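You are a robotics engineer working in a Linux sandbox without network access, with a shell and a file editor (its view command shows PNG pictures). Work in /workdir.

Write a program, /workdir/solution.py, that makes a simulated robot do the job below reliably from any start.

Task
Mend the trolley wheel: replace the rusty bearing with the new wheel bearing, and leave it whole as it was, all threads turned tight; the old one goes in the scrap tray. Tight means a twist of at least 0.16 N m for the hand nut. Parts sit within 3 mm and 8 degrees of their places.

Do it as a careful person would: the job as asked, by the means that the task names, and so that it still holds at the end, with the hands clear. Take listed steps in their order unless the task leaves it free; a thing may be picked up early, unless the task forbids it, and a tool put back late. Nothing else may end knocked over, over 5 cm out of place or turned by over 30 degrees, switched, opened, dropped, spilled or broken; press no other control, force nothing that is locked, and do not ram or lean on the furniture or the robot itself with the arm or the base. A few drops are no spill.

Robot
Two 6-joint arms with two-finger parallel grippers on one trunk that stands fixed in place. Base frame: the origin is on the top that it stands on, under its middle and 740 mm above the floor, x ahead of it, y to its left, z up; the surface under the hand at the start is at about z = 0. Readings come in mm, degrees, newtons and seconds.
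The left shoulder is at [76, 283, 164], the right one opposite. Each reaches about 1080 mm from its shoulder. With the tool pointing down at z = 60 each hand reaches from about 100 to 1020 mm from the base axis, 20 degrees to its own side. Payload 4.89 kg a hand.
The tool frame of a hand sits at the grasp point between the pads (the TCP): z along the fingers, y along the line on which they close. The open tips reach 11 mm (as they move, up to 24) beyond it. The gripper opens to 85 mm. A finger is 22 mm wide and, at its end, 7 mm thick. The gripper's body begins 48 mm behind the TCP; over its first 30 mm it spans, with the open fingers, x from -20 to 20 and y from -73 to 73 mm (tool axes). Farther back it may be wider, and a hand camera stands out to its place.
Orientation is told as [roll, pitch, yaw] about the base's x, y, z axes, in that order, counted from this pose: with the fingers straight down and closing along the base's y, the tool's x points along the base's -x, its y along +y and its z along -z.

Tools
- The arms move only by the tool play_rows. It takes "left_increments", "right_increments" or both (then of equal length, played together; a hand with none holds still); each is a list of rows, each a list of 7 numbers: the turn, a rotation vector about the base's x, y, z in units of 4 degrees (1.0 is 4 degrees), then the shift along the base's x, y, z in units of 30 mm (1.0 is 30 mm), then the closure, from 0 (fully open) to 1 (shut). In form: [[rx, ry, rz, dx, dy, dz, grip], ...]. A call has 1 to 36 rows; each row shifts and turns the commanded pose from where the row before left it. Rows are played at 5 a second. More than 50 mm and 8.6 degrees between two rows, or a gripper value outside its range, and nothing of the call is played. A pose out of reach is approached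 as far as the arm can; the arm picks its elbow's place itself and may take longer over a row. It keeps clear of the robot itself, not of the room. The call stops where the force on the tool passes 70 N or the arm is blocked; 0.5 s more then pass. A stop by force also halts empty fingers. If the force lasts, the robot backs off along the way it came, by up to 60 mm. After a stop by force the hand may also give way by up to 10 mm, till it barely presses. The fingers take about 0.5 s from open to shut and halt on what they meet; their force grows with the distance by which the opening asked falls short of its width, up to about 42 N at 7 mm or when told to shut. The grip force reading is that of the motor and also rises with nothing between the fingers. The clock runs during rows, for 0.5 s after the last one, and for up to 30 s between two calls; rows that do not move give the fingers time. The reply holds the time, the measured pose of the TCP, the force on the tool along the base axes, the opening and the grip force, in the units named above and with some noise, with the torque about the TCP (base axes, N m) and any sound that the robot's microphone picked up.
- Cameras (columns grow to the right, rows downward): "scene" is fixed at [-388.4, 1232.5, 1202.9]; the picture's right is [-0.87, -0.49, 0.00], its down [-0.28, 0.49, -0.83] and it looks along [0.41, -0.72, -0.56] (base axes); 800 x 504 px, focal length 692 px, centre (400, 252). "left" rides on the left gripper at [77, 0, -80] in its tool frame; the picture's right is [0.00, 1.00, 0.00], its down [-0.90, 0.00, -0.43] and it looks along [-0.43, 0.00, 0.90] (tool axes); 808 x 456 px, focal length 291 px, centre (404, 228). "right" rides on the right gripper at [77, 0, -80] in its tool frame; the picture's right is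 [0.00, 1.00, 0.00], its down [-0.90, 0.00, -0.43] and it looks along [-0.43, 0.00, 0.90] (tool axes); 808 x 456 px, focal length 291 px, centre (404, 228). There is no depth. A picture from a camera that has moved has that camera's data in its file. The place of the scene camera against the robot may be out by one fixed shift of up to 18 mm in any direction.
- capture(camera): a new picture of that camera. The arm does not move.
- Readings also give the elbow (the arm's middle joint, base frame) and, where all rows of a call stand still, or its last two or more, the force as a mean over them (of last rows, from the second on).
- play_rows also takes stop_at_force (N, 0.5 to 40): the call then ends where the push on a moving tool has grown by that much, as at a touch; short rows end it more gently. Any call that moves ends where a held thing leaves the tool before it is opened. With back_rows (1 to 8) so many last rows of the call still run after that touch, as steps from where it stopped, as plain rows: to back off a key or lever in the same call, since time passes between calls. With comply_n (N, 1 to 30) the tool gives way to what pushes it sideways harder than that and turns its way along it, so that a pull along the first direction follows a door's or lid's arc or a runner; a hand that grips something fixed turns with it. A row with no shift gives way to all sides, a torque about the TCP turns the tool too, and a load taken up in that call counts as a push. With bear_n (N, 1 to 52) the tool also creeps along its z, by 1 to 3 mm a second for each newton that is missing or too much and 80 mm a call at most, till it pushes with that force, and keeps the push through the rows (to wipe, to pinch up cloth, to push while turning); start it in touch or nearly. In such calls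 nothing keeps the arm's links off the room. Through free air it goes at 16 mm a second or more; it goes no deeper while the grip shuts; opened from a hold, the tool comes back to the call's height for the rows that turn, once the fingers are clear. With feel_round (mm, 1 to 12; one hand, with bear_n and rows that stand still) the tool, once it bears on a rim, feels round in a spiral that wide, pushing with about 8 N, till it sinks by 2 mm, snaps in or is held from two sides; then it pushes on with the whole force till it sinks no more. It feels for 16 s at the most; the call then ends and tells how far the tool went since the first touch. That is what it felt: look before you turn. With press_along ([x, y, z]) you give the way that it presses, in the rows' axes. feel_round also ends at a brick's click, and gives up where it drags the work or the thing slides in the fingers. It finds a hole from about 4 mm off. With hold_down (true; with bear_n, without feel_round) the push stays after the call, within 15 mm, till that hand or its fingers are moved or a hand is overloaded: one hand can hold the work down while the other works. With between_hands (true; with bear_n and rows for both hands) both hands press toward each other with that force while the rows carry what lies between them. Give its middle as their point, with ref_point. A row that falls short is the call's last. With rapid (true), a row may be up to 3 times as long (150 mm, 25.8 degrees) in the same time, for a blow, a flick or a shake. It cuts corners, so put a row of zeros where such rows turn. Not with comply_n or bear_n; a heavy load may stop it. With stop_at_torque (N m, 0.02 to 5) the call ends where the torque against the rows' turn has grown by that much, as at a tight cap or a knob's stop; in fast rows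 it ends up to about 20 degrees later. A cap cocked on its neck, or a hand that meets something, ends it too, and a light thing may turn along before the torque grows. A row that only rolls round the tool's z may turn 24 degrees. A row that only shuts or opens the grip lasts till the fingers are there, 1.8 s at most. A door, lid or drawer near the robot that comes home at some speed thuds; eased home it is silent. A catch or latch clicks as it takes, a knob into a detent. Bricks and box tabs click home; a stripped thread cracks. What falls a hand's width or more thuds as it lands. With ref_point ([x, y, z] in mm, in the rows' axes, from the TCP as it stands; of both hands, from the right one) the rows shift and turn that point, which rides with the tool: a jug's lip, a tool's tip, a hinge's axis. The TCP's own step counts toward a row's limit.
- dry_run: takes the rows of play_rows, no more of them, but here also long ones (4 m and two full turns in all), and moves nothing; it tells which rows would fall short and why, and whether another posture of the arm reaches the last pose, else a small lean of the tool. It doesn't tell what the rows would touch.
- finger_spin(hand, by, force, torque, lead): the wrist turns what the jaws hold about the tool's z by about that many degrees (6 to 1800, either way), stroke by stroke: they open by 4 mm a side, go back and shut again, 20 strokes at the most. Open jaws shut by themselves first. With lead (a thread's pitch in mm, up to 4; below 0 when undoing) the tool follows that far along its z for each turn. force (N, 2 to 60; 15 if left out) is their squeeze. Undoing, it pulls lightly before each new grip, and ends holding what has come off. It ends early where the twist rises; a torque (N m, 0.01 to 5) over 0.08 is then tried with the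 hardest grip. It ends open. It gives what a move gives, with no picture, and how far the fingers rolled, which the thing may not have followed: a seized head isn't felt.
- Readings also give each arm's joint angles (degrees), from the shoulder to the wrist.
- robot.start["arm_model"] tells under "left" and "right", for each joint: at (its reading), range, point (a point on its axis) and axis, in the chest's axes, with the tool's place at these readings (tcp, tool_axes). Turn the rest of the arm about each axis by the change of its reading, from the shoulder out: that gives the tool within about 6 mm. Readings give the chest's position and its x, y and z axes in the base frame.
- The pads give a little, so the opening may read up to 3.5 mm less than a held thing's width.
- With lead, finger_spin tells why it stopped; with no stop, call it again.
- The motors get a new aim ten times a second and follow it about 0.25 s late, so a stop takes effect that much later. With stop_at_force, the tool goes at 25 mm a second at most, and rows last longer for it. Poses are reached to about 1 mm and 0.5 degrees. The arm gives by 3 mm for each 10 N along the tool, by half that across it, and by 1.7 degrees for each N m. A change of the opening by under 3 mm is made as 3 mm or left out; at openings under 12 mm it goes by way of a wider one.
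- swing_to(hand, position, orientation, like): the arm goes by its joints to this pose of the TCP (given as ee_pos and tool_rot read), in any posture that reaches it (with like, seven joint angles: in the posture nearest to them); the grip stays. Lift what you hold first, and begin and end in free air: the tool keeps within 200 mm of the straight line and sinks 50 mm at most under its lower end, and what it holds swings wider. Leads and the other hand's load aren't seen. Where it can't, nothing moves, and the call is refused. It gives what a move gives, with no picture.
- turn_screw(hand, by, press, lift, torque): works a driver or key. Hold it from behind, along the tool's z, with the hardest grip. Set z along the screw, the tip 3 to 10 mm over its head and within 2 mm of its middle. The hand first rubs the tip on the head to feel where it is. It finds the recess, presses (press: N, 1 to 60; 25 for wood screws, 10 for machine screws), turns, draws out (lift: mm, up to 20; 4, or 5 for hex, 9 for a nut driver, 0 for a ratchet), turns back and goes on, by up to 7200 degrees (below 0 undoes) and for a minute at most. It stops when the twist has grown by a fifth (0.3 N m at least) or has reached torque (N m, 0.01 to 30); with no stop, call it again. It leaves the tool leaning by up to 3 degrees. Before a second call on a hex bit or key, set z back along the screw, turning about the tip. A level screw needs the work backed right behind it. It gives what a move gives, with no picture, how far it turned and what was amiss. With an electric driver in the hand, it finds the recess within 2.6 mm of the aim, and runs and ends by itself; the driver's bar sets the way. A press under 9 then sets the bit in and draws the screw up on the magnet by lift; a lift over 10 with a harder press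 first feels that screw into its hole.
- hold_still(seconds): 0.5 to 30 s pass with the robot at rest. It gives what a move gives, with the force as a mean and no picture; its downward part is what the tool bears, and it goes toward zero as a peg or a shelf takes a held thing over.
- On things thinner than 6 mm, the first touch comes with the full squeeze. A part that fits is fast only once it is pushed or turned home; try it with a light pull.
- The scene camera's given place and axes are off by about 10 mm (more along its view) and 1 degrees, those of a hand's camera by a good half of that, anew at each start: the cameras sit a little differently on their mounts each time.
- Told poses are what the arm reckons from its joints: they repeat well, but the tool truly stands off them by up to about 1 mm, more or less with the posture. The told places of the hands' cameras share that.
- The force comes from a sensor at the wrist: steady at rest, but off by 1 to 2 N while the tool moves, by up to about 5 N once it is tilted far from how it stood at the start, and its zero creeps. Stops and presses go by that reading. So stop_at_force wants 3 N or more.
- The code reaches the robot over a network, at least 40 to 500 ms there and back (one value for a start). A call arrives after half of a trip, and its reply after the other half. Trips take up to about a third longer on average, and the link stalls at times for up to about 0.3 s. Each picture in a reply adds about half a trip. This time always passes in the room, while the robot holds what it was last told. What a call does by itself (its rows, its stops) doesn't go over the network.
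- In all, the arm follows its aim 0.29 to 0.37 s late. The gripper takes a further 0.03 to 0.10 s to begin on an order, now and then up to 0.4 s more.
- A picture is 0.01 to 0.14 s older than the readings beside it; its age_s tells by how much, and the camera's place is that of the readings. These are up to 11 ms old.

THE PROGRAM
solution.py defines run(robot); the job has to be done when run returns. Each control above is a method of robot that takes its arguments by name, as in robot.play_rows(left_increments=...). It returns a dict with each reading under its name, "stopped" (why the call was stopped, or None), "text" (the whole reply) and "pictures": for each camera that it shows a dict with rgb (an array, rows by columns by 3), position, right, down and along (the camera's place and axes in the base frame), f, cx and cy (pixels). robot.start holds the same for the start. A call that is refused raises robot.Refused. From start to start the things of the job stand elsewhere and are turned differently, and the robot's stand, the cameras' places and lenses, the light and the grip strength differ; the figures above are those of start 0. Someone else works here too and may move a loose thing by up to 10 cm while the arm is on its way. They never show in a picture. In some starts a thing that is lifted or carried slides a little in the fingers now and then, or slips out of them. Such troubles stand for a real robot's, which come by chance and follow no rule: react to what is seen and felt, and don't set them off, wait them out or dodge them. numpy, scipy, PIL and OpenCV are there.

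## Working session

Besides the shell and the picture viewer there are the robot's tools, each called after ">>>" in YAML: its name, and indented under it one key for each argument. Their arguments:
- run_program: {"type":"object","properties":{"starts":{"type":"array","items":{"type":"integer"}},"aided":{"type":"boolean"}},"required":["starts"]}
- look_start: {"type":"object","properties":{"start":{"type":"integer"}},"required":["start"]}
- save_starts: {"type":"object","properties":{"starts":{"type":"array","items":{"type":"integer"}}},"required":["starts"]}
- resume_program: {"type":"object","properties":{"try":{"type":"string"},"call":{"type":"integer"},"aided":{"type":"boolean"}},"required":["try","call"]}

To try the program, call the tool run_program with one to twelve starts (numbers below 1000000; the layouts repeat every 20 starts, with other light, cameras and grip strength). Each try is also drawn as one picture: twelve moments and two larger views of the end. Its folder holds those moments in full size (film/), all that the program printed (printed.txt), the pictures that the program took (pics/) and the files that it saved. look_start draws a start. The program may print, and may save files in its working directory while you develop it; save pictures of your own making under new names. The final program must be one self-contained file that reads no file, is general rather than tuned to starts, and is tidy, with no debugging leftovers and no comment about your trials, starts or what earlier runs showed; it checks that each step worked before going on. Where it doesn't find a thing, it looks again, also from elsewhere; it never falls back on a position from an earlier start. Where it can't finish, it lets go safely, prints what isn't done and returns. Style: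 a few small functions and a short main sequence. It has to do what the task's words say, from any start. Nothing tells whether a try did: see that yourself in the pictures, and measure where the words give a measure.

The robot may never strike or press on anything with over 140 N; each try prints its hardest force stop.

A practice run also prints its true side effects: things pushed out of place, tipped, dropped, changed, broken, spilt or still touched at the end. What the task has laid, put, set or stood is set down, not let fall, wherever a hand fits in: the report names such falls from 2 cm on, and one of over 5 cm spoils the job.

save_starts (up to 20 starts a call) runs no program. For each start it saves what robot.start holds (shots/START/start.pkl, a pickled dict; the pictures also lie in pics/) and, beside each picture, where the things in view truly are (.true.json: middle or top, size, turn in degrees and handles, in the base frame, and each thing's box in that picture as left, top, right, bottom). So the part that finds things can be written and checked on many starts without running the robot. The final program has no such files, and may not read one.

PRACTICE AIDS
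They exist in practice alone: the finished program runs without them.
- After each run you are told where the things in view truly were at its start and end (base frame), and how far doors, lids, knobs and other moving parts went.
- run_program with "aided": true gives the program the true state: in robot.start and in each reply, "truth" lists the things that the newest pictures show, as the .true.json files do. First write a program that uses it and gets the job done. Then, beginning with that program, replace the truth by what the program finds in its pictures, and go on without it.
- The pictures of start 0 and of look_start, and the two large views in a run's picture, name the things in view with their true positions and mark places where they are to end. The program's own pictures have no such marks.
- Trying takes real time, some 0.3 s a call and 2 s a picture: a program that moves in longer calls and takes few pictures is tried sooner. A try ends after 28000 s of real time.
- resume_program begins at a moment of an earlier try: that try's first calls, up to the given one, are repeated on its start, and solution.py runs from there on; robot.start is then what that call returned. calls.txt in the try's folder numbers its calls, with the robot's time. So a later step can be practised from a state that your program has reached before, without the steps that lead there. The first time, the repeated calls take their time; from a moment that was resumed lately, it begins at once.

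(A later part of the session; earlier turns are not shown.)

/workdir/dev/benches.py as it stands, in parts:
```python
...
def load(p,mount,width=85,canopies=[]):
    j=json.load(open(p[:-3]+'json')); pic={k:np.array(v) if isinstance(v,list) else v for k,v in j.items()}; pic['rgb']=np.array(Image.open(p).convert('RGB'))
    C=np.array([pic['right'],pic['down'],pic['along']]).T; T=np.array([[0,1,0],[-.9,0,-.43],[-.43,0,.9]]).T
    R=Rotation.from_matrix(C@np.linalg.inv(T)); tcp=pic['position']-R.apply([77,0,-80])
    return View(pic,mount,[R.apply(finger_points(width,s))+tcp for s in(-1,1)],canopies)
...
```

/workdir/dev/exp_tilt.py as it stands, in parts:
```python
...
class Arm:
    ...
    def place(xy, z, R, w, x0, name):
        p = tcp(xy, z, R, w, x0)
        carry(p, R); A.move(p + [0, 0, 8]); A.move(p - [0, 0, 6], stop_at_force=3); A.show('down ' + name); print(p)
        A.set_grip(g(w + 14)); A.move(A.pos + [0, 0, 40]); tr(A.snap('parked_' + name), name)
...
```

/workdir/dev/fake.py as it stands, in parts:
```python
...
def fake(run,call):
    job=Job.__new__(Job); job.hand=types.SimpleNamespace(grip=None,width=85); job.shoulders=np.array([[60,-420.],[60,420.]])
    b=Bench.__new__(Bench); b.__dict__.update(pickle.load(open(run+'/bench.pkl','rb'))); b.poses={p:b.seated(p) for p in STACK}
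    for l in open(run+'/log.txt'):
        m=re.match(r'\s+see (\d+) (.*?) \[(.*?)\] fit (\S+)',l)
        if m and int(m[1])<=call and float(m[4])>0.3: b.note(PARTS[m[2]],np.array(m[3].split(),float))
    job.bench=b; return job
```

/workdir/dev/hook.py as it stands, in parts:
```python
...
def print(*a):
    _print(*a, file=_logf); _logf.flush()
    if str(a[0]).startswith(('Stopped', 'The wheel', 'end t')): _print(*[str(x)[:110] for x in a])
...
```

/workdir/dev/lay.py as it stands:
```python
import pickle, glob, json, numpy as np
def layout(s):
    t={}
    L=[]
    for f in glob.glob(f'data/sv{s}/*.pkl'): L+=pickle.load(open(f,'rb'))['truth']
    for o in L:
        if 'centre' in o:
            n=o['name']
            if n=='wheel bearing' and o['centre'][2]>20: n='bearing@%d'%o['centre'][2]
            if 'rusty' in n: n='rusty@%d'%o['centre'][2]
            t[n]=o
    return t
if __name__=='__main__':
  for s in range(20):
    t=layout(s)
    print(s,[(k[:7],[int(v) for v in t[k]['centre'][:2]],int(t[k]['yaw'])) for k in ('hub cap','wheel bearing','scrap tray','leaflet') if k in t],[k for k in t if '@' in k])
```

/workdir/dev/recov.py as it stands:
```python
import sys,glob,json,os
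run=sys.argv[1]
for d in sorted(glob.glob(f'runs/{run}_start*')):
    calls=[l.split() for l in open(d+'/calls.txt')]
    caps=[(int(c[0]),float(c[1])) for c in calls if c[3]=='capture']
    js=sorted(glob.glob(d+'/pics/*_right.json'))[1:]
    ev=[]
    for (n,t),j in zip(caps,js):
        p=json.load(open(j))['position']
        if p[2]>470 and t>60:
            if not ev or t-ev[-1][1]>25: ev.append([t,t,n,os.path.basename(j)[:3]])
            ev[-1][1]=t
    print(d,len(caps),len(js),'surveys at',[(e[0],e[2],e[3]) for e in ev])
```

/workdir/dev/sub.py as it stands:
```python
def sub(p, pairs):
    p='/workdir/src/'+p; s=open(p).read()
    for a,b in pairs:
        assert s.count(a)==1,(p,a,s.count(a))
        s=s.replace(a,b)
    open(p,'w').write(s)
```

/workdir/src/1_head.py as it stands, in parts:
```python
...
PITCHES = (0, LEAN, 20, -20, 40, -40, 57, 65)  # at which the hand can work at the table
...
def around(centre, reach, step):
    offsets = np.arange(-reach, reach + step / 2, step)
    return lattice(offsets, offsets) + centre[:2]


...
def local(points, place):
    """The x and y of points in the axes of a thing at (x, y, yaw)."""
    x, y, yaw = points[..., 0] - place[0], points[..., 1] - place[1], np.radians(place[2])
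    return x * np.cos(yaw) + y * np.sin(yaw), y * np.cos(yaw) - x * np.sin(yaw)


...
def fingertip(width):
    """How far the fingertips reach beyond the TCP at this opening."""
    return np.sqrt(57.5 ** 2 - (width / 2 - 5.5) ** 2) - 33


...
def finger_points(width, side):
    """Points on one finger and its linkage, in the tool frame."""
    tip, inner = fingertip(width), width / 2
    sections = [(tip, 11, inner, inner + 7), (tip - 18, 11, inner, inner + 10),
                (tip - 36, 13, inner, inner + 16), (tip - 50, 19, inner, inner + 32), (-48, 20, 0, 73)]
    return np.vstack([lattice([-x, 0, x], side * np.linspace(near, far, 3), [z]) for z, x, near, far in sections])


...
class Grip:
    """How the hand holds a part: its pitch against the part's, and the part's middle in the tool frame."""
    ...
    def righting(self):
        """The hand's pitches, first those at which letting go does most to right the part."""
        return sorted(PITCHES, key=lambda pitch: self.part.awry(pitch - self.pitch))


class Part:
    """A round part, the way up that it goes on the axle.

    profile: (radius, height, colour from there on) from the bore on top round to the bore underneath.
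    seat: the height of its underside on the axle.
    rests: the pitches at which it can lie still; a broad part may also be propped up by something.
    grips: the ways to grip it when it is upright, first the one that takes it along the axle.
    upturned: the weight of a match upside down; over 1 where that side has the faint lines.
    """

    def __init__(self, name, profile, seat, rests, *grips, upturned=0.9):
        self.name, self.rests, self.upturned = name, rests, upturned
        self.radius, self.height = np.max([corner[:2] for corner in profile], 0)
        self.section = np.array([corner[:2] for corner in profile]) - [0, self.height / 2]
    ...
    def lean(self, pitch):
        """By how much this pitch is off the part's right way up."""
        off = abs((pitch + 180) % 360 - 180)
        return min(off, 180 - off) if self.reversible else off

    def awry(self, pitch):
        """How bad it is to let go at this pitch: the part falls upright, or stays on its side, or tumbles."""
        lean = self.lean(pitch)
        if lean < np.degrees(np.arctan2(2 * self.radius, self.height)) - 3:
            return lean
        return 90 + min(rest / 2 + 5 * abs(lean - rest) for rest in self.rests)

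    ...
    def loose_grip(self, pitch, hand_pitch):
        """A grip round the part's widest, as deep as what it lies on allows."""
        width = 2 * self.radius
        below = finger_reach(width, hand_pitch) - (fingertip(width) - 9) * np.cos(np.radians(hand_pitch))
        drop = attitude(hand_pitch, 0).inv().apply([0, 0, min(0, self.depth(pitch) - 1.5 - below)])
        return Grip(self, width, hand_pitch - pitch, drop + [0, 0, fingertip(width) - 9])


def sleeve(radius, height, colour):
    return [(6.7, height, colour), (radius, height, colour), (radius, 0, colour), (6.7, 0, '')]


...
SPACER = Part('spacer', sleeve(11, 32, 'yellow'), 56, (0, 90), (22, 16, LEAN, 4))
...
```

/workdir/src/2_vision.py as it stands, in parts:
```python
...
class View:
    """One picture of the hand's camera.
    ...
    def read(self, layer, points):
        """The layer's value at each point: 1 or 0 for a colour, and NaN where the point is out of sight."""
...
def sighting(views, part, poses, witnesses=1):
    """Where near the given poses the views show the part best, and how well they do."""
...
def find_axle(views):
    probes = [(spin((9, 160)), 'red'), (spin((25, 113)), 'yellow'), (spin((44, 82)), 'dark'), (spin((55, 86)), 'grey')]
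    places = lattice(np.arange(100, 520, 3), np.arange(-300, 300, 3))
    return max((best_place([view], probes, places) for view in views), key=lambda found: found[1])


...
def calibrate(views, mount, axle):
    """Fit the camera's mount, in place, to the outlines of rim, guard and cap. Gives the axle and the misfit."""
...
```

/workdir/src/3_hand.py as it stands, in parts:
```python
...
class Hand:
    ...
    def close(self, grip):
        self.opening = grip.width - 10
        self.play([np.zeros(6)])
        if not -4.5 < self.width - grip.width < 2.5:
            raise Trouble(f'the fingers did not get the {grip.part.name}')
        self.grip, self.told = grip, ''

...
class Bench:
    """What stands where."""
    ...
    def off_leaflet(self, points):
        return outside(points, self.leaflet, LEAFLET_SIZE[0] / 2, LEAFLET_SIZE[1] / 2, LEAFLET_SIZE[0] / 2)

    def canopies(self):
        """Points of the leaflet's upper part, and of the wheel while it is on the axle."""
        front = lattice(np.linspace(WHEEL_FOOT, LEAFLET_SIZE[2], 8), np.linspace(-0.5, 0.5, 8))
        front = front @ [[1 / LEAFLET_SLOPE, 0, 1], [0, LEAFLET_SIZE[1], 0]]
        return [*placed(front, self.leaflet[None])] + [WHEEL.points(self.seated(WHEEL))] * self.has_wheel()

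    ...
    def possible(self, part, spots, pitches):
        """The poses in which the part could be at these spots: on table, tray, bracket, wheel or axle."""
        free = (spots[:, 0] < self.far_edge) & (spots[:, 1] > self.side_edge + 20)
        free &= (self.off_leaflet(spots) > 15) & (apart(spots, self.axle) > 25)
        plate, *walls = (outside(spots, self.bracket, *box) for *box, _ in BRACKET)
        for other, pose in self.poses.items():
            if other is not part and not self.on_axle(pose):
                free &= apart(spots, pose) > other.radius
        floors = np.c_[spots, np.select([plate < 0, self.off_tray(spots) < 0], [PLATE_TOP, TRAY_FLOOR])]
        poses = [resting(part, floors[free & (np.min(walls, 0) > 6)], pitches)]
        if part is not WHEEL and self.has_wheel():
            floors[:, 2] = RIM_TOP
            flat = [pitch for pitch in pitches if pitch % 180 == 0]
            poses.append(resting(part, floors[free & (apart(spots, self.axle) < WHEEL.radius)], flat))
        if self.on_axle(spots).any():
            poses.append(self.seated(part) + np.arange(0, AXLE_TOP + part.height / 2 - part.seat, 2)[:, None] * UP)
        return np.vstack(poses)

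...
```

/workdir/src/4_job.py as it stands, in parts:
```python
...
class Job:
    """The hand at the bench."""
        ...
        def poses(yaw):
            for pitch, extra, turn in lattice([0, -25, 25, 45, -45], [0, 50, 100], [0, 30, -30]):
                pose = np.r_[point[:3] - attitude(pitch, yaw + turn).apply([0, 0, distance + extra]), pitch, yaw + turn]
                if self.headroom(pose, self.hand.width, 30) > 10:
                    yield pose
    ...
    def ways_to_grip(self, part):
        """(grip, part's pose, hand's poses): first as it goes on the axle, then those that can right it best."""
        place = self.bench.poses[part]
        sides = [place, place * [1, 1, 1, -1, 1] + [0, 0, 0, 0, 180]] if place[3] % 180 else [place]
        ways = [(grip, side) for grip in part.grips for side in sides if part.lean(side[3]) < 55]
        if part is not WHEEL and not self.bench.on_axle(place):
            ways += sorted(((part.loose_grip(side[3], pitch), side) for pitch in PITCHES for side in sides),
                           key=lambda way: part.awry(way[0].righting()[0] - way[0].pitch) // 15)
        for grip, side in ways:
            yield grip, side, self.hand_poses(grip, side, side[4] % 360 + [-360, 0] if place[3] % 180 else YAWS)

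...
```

```bash
cd /workdir && python3 dev/recov.py 049; python3 -c "
import json
for n in ('273','275'): print(json.load(open('runs/048_start416/pics/%s_right.json'%n)))
"; cat > dev/allsheet.py <<'E'
import sys,glob,os,cv2,json,numpy as np
d,a,b,out=sys.argv[1],int(sys.argv[2]),int(sys.argv[3]),sys.argv[4]
ps=sorted(glob.glob(d+'/pics/*_right.png'))[a:b]
ims=[]
for p in ps:
    im=cv2.resize(cv2.imread(p),(404,228),interpolation=cv2.INTER_AREA)
    pos=json.load(open(p[:-3]+'json'))['position']
    cv2.putText(im,os.path.basename(p)[:3]+' %d %d %d'%tuple(pos),(4,18),0,0.55,(0,255,255),2); ims.append(im)
while len(ims)%5: ims.append(ims[0]*0)
cv2.imwrite(out,np.vstack([np.hstack(ims[k:k+5]) for k in range(0,len(ims),5)]))
E
python3 dev/allsheet.py runs/049_start518 24 54 data/ev/x.png
```

```text
runs/049_start510 67 67 surveys at [(328.3, 180, '214')]
runs/049_start511 55 55 surveys at []
runs/049_start512 103 103 surveys at [(410.8, 227, '267'), (626.4, 351, '398'), (803.5, 465, '517')]
runs/049_start513 55 55 surveys at []
runs/049_start514 76 76 surveys at [(432.2, 259, '299')]
runs/049_start515 55 55 surveys at []
runs/049_start516 68 68 surveys at [(405.3, 230, '270')]
runs/049_start517 55 55 surveys at []
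runs/049_start518 163 163 surveys at [(400.3, 190, '228'), (651.1, 314, '361'), (759.5, 374, '423'), (822.4, 409, '460'), (884.4, 444, '496'), (946.0, 479, '533'), (1013.6, 515, '570'), (1075.8, 550, '606'), (1137.2, 585, '642'), (1200.1, 620, '678')]
runs/049_start519 55 55 surveys at []
{'position': [280.9, -307.4, 125.6], 'right': [-0.7086, -0.7056, 0.0043], 'down': [-0.3666, 0.3734, 0.8521], 'along': [-0.603, 0.6022, -0.5233], 'f': 290.8, 'cx': 404.0, 'cy': 228.0, 'age_s': 0.023}
{'position': [280.7, -307.8, 60.5], 'right': [-0.7082, -0.706, -0.0061], 'down': [-0.3737, 0.3675, 0.8516], 'along': [-0.599, 0.6054, -0.5242], 'f': 290.8, 'cx': 404.0, 'cy': 228.0, 'age_s': 0.037}
```

View /workdir/runs/049_start518/film.png

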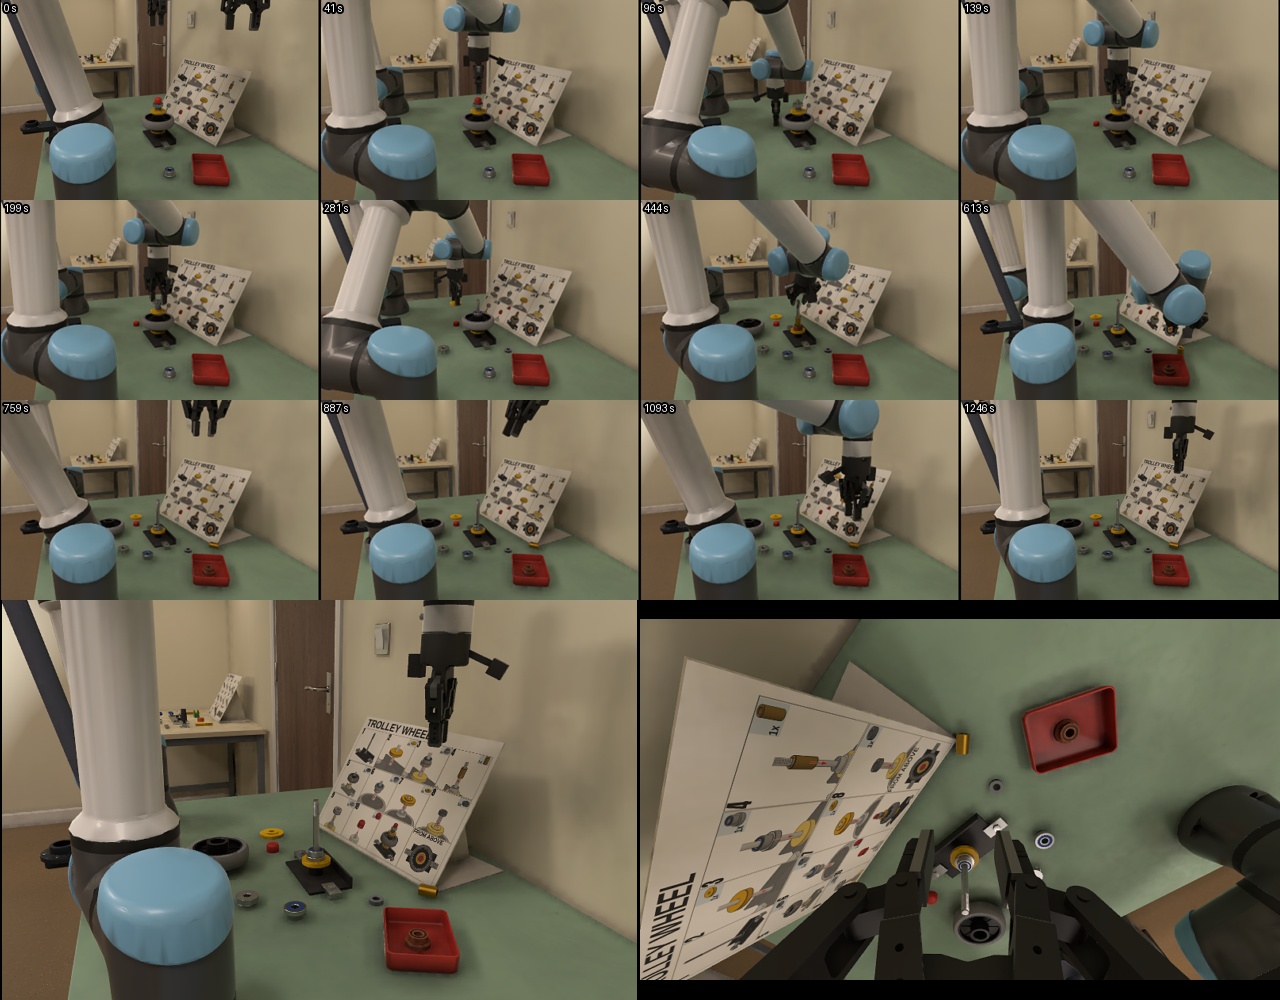

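View /workdir/data/ev/x.png

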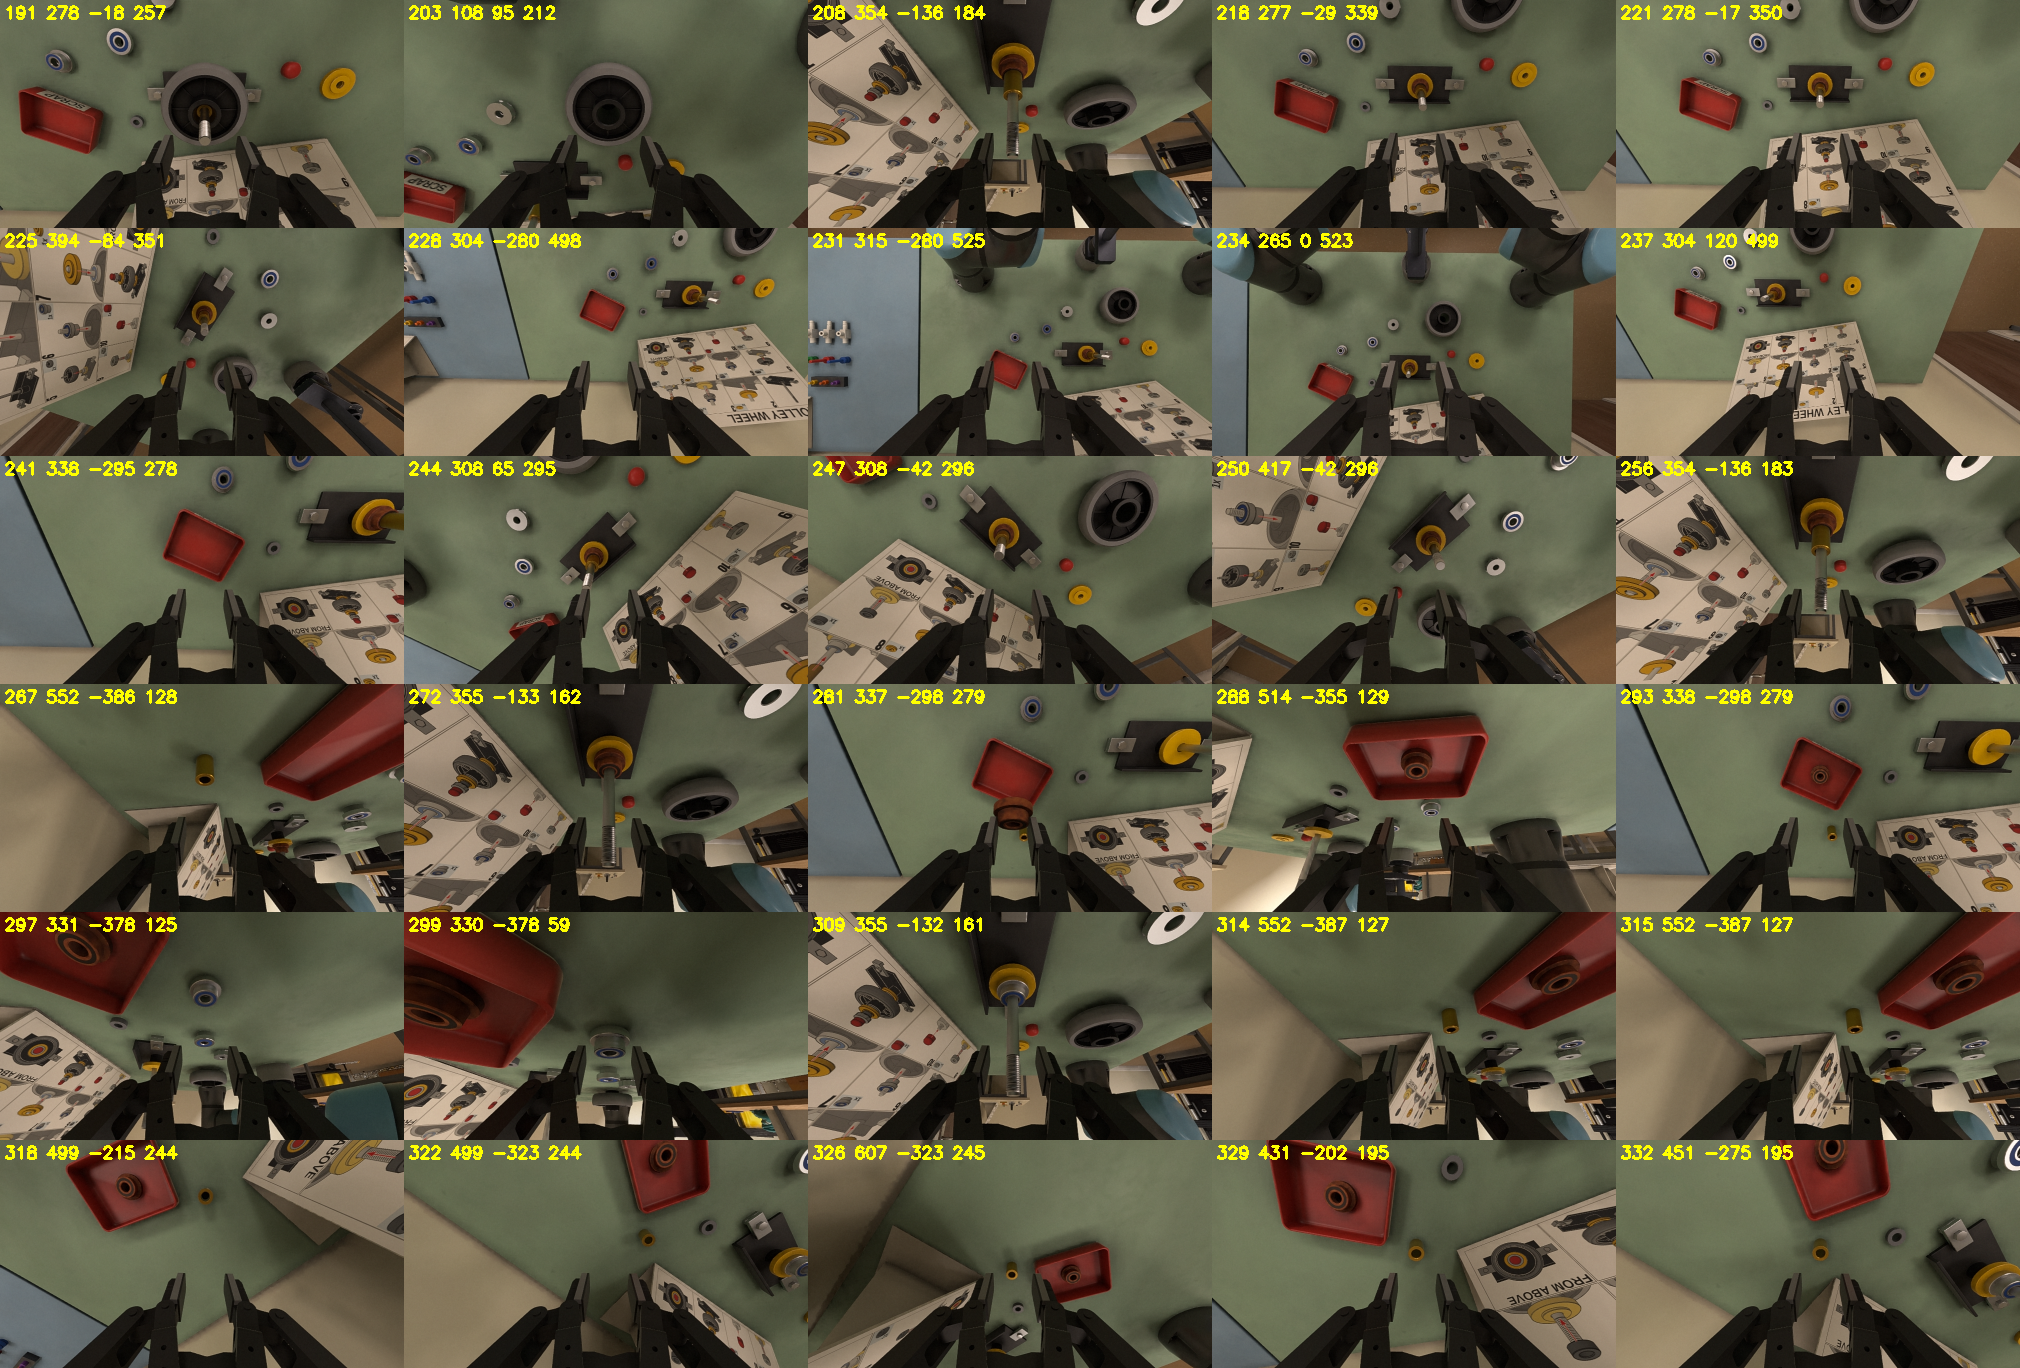

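```bash
cd /workdir && python3 dev/allsheet.py runs/049_start518 54 84 data/ev/x.png; sed -n 285,378p runs/049_start518/calls.txt | awk '{printf "%s:%s:%s  ", $1,$2,substr($4,1,4)}'
```

```text
285:597.0:dry_  286:600.1:play  287:600.6:capt  288:601.3:dry_  289:606.2:play  290:606.7:capt  291:608.0:dry_  292:612.6:play  293:613.9:play  294:614.3:capt  295:618.4:play  296:618.9:capt  297:620.5:play  298:622.3:play  299:623.0:dry_  300:624.6:play  301:626.1:play  302:629.8:play  303:630.3:dry_  304:633.9:play  305:634.4:capt  306:635.0:dry_  307:638.4:play  308:638.9:capt  309:639.7:dry_  310:644.5:play  311:645.0:capt  312:645.7:dry_  313:650.6:play  314:651.1:capt  315:651.8:dry_  316:654.2:play  317:654.7:capt  318:655.4:dry_  319:658.9:play  320:659.5:capt  321:660.1:dry_  322:662.7:play  323:663.2:capt  324:664.0:dry_  325:671.1:play  326:671.6:capt  327:674.1:dry_  328:676.8:play  329:677.2:capt  330:677.9:dry_  331:681.2:play  332:681.6:capt  333:682.4:dry_  334:687.1:play  335:687.7:capt  336:688.9:dry_  337:693.4:play  338:695.0:play  339:696.3:play  340:696.8:capt  341:697.6:capt  342:698.3:dry_  343:700.0:play  344:703.3:play  345:703.7:capt  346:704.5:dry_  347:707.6:play  348:708.1:capt  349:708.8:dry_  350:712.9:play  351:713.4:capt  352:714.6:dry_  353:721.2:play  354:721.7:capt  355:722.4:dry_  356:726.3:play  357:726.8:capt  358:727.5:dry_  359:731.5:play  360:732.0:capt  361:734.1:play  362:737.8:play  363:738.3:dry_  364:743.5:play  365:743.9:capt  366:744.6:dry_  367:747.8:play  368:748.2:capt  369:749.0:dry_  370:753.8:play  371:754.3:capt  372:755.1:dry_  373:759.0:play  374:759.5:capt  375:760.2:dry_  376:762.5:play  377:763.0:capt  378:763.8:dry_  
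```

View /workdir/data/ev/x.png

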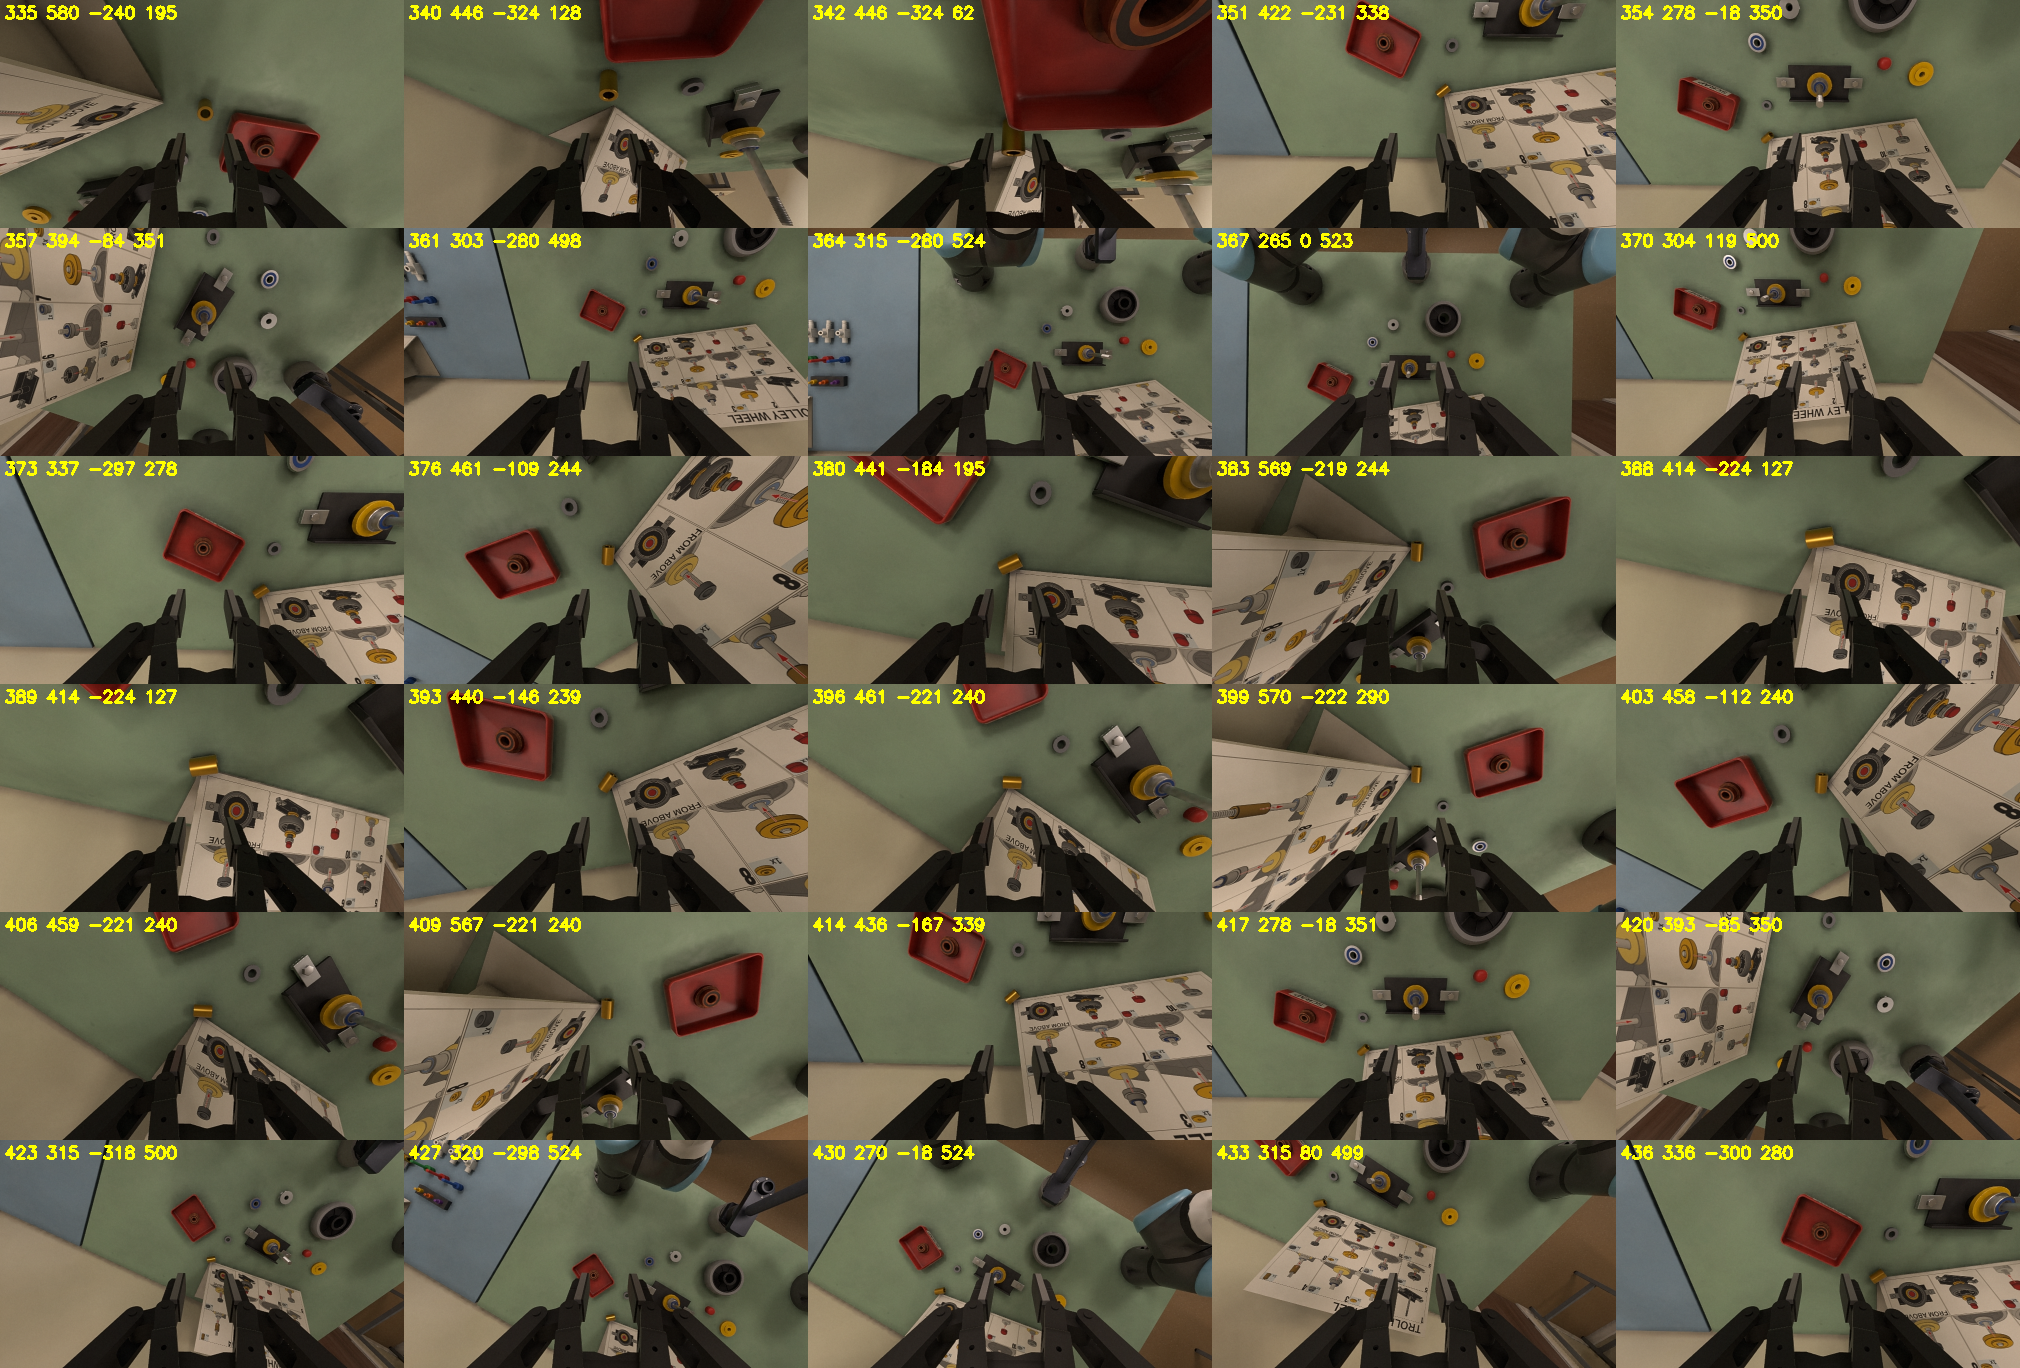

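```bash
cd /workdir && cat dev/off.py; echo ------; cat dev/t210b.py; echo ------; cat dev/fake.py | head -40
```

```text
import pickle, sys, time, glob
import numpy as np
sys.path.insert(0,'/workdir/dev')
src=''.join(open(f).read() for f in sorted(glob.glob('/workdir/src/[12]_*.py')))
exec(compile(src,'src','exec'))
from lay import layout
PARTS={p.name:p for p in (CAP,NUT,COLLAR,GUARD,TOP_BEARING,WHEEL,SPACER,NEW_BEARING,OLD_BEARING)}
np.set_printoptions(precision=1,suppress=True,linewidth=170)
------
exec(open('/workdir/dev/t210.py').read().split("ps=[p for")[0])
job.hand.width=36
job.views_from=lambda choices:[list(c)[:2] for c in choices]
for x in (616.5,600,580): 
    print(x,job.look_at(np.array([x,-262,16,0,0.]),100))
    b.poses[SPACER]=np.array([x,-262,16,0,0.]); print([(g.pitch,len(p)) for g,s,p in job.ways_to_grip(SPACER)])
------
import pickle, sys, time, glob, re, types
import numpy as np
src=''.join(open(f).read() for f in sorted(glob.glob('/workdir/src/[1234]_*.py')))
exec(compile(src,'src','exec'))
PARTS={p.name:p for p in STACK+[NEW_BEARING]}
np.set_printoptions(precision=1,suppress=True,linewidth=170)
def V(d): return View(d['pic'],d['mount'],d['fingers'],d.get('canopies',[]))
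def fake(run,call):
    job=Job.__new__(Job); job.hand=types.SimpleNamespace(grip=None,width=85); job.shoulders=np.array([[60,-420.],[60,420.]])
    b=Bench.__new__(Bench); b.__dict__.update(pickle.load(open(run+'/bench.pkl','rb'))); b.poses={p:b.seated(p) for p in STACK}
    for l in open(run+'/log.txt'):
        m=re.match(r'\s+see (\d+) (.*?) \[(.*?)\] fit (\S+)',l)
        if m and int(m[1])<=call and float(m[4])>0.3: b.note(PARTS[m[2]],np.array(m[3].split(),float))
    job.bench=b; return job
```

```bash
cd /workdir && cp -r src dev/src_v5 && python3 - <<'E'
import sys; sys.path.insert(0,'dev')
from sub import sub
sub('1_head.py',[("""        return sorted(PITCHES, key=lambda pitch: self.part.awry(pitch - self.pitch))

""","""        return sorted(PITCHES, key=lambda pitch: self.part.awry(pitch - self.pitch))


class EndGrip(Grip):
    \"\"\"A grip on the ends of a part that has rolled up against something. The hand's pitch does not tilt it.\"\"\"

    def hand_at(self, pose):
        return super().hand_at(pose * [1, 1, 1, 0, 1])

    def part_at(self, pose):
        return np.r_[super().part_at(pose)[:3], 90, pose[4] + 90]

    def righting(self):
        return [self.pitch + 90]

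"""),
("""        return Grip(self, width, hand_pitch - pitch, drop + [0, 0, fingertip(width) - 9])
""","""        return Grip(self, width, hand_pitch - pitch, drop + [0, 0, fingertip(width) - 9])

    def end_grip(self, hand_pitch, beyond):
        \"\"\"A grip on the part's ends, with the fingertips so far beyond its axis.\"\"\"
        return EndGrip(self, self.height, hand_pitch, np.array([0, 0, fingertip(self.height) - beyond]))
""")])
sub('3_hand.py',[("self.opening = grip.width - 10","self.opening = max(grip.width - 10, 0)")])
sub('4_job.py',[("""        for grip, side in ways:
""","""        if abs(part.lean(place[3]) - 90) < 15:
            ways += [(part.end_grip(pitch, beyond), side + [0, 0, 0, 0, 90])
                     for beyond in (2, -3) for pitch in PITCHES for side in sides]
        for grip, side in ways:
""")])
E
grep -n "off_leaflet(spots)" src/*.py
cat > dev/t518.py <<'E'
exec(open('/workdir/dev/fake.py').read())
import cv2, json
d='/workdir/runs/049_start518/pics/'
ps=sorted(glob.glob(d+'*_right.png'))
mount=np.zeros(6)
def load(p,can=[],width=36):
    j=json.load(open(p[:-3]+'json')); pic={k:np.array(v) if isinstance(v,list) else v for k,v in j.items()}
    pic['rgb']=cv2.imread(p)[...,::-1].copy()
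    A=np.array([pic['right'],pic['down'],pic['along']]).T@np.array([[0,1,0],[-.9,0,-.43],[-.43,0,.9]])
    R=Rotation.from_matrix(A); tcp=pic['position']-R.apply([77,0,-80])
    return View(pic,mount,[R.apply(finger_points(width,s))+tcp for s in (-1,1)],can)
views=[load(p,width=85) for p in ps[1:5]]; close=[load(p,width=85) for p in ps[5:11]]
axle,_=find_axle(views); axle,mis=calibrate(close,mount,axle); b=Bench(views+close,axle)
print(axle,mount,mis,b.leaflet,b.tray,b.far_edge)
b.poses={}
job=Job.__new__(Job); job.hand=types.SimpleNamespace(grip=None,width=36); job.shoulders=np.array([[60,-420.],[60,420.]]); job.bench=b; job.missed=np.empty((0,5))
P=lambda *n:[load(d+'%03d_right.png'%k,b.canopies()) for k in n]
for ns in ((376,380,383),(403,406,409),(388,)):
    pose,fit=sighting(P(*ns),SPACER,b.possible(SPACER,around(np.array([515,-165.]),30,3),SPACER.rests),min(2,len(ns)))
    print(ns,pose,round(fit,2),'off leaflet',b.off_leaflet(pose),local(pose,b.leaflet))
    b.poses[SPACER]=pose
    print([(type(g).__name__,g.pitch,len(p)) for g,s,p in job.ways_to_grip(SPACER) if p])
E
python3 dev/t518.py; sed -i 's/self.off_leaflet(spots) > 15/self.off_leaflet(spots) > 4/' src/3_hand.py src/4_job.py; python3 dev/t518.py
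```

```text
src/3_hand.py:191:        free &= (self.off_leaflet(spots) > 15) & (apart(spots, self.axle) > 25)
[355.4 -18.3] [ -3.1   0.5 -13.    0.2   0.   -1. ] 0.30446321520977904 [485.4  41.7  10. ] [ 415.2 -295.4   65.3] 732.0
(376, 380, 383) [ 515.5 -165.7   11.    90.   314.6] 0.57 off leaflet 6.375451092822317 (np.float64(-6.375451092822313), np.float64(-209.46848518156256))
[('EndGrip', -33, 2), ('EndGrip', 20, 2), ('EndGrip', -20, 2), ('EndGrip', 40, 2), ('EndGrip', -40, 2), ('EndGrip', 57, 2), ('EndGrip', -33, 2), ('EndGrip', 20, 2), ('EndGrip', -20, 2), ('EndGrip', 40, 2), ('EndGrip', -40, 2), ('EndGrip', 57, 2)]
(403, 406, 409) [ 516.4 -166.6   16.     0.    -6.5] 0.54 off leaflet 5.630724441434197 (np.float64(-5.6307244414342), np.float64(-210.49869470320655))
[('Grip', -33, 2), ('Grip', np.float64(40.0), 2), ('Grip', np.float64(57.0), 2)]
(388,) [ 515.6 -166.    11.    90.   319. ] 0.61 off leaflet 6.301125396141458 (np.float64(-6.301125396141455), np.float64(-209.7533019240081))
[('EndGrip', 40, 2), ('EndGrip', -40, 2), ('EndGrip', 57, 2), ('EndGrip', -33, 2), ('EndGrip', 20, 2), ('EndGrip', -20, 2), ('EndGrip', 40, 2), ('EndGrip', -40, 2), ('EndGrip', 57, 2)]
[355.4 -18.3] [ -3.1   0.5 -13.    0.2   0.   -1. ] 0.30446321520977904 [485.4  41.7  10. ] [ 415.2 -295.4   65.3] 732.0
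(376, 380, 383) [ 516.2 -166.    11.    90.   -47.1] 0.64 off leaflet 5.690613339747614 (np.float64(-5.6906133397476175), np.float64(-209.88983476274854))
[('EndGrip', -33, 2), ('EndGrip', 20, 2), ('EndGrip', -20, 2), ('EndGrip', 40, 2), ('EndGrip', 57, 2), ('EndGrip', -33, 2), ('EndGrip', 20, 2), ('EndGrip', -20, 2), ('EndGrip', 40, 2), ('EndGrip', -40, 2), ('EndGrip', 57, 2)]
(403, 406, 409) [ 516.2 -165.6   11.    90.   134.3] 0.6 off leaflet 5.621152166616696 (np.float64(-5.621152166616703), np.float64(-209.50077296117507))
[('EndGrip', -33, 2), ('EndGrip', 20, 2), ('EndGrip', -20, 2), ('EndGrip', 40, 2), ('EndGrip', -40, 2), ('EndGrip', 57, 2), ('EndGrip', -33, 2), ('EndGrip', 20, 2), ('EndGrip', -20, 2), ('EndGrip', 40, 2), ('EndGrip', -40, 2), ('EndGrip', 57, 2)]
(388,) [ 515.1 -166.4   11.    90.   137.8] 0.64 off leaflet 6.903580437064846 (np.float64(-6.903580437064839), np.float64(-210.0565581198625))
[('EndGrip', -33, 2), ('EndGrip', 40, 2), ('EndGrip', -40, 2), ('EndGrip', 57, 2), ('EndGrip', -33, 2), ('EndGrip', 20, 2), ('EndGrip', -20, 2), ('EndGrip', 40, 2), ('EndGrip', -40, 2), ('EndGrip', 57, 2)]
```

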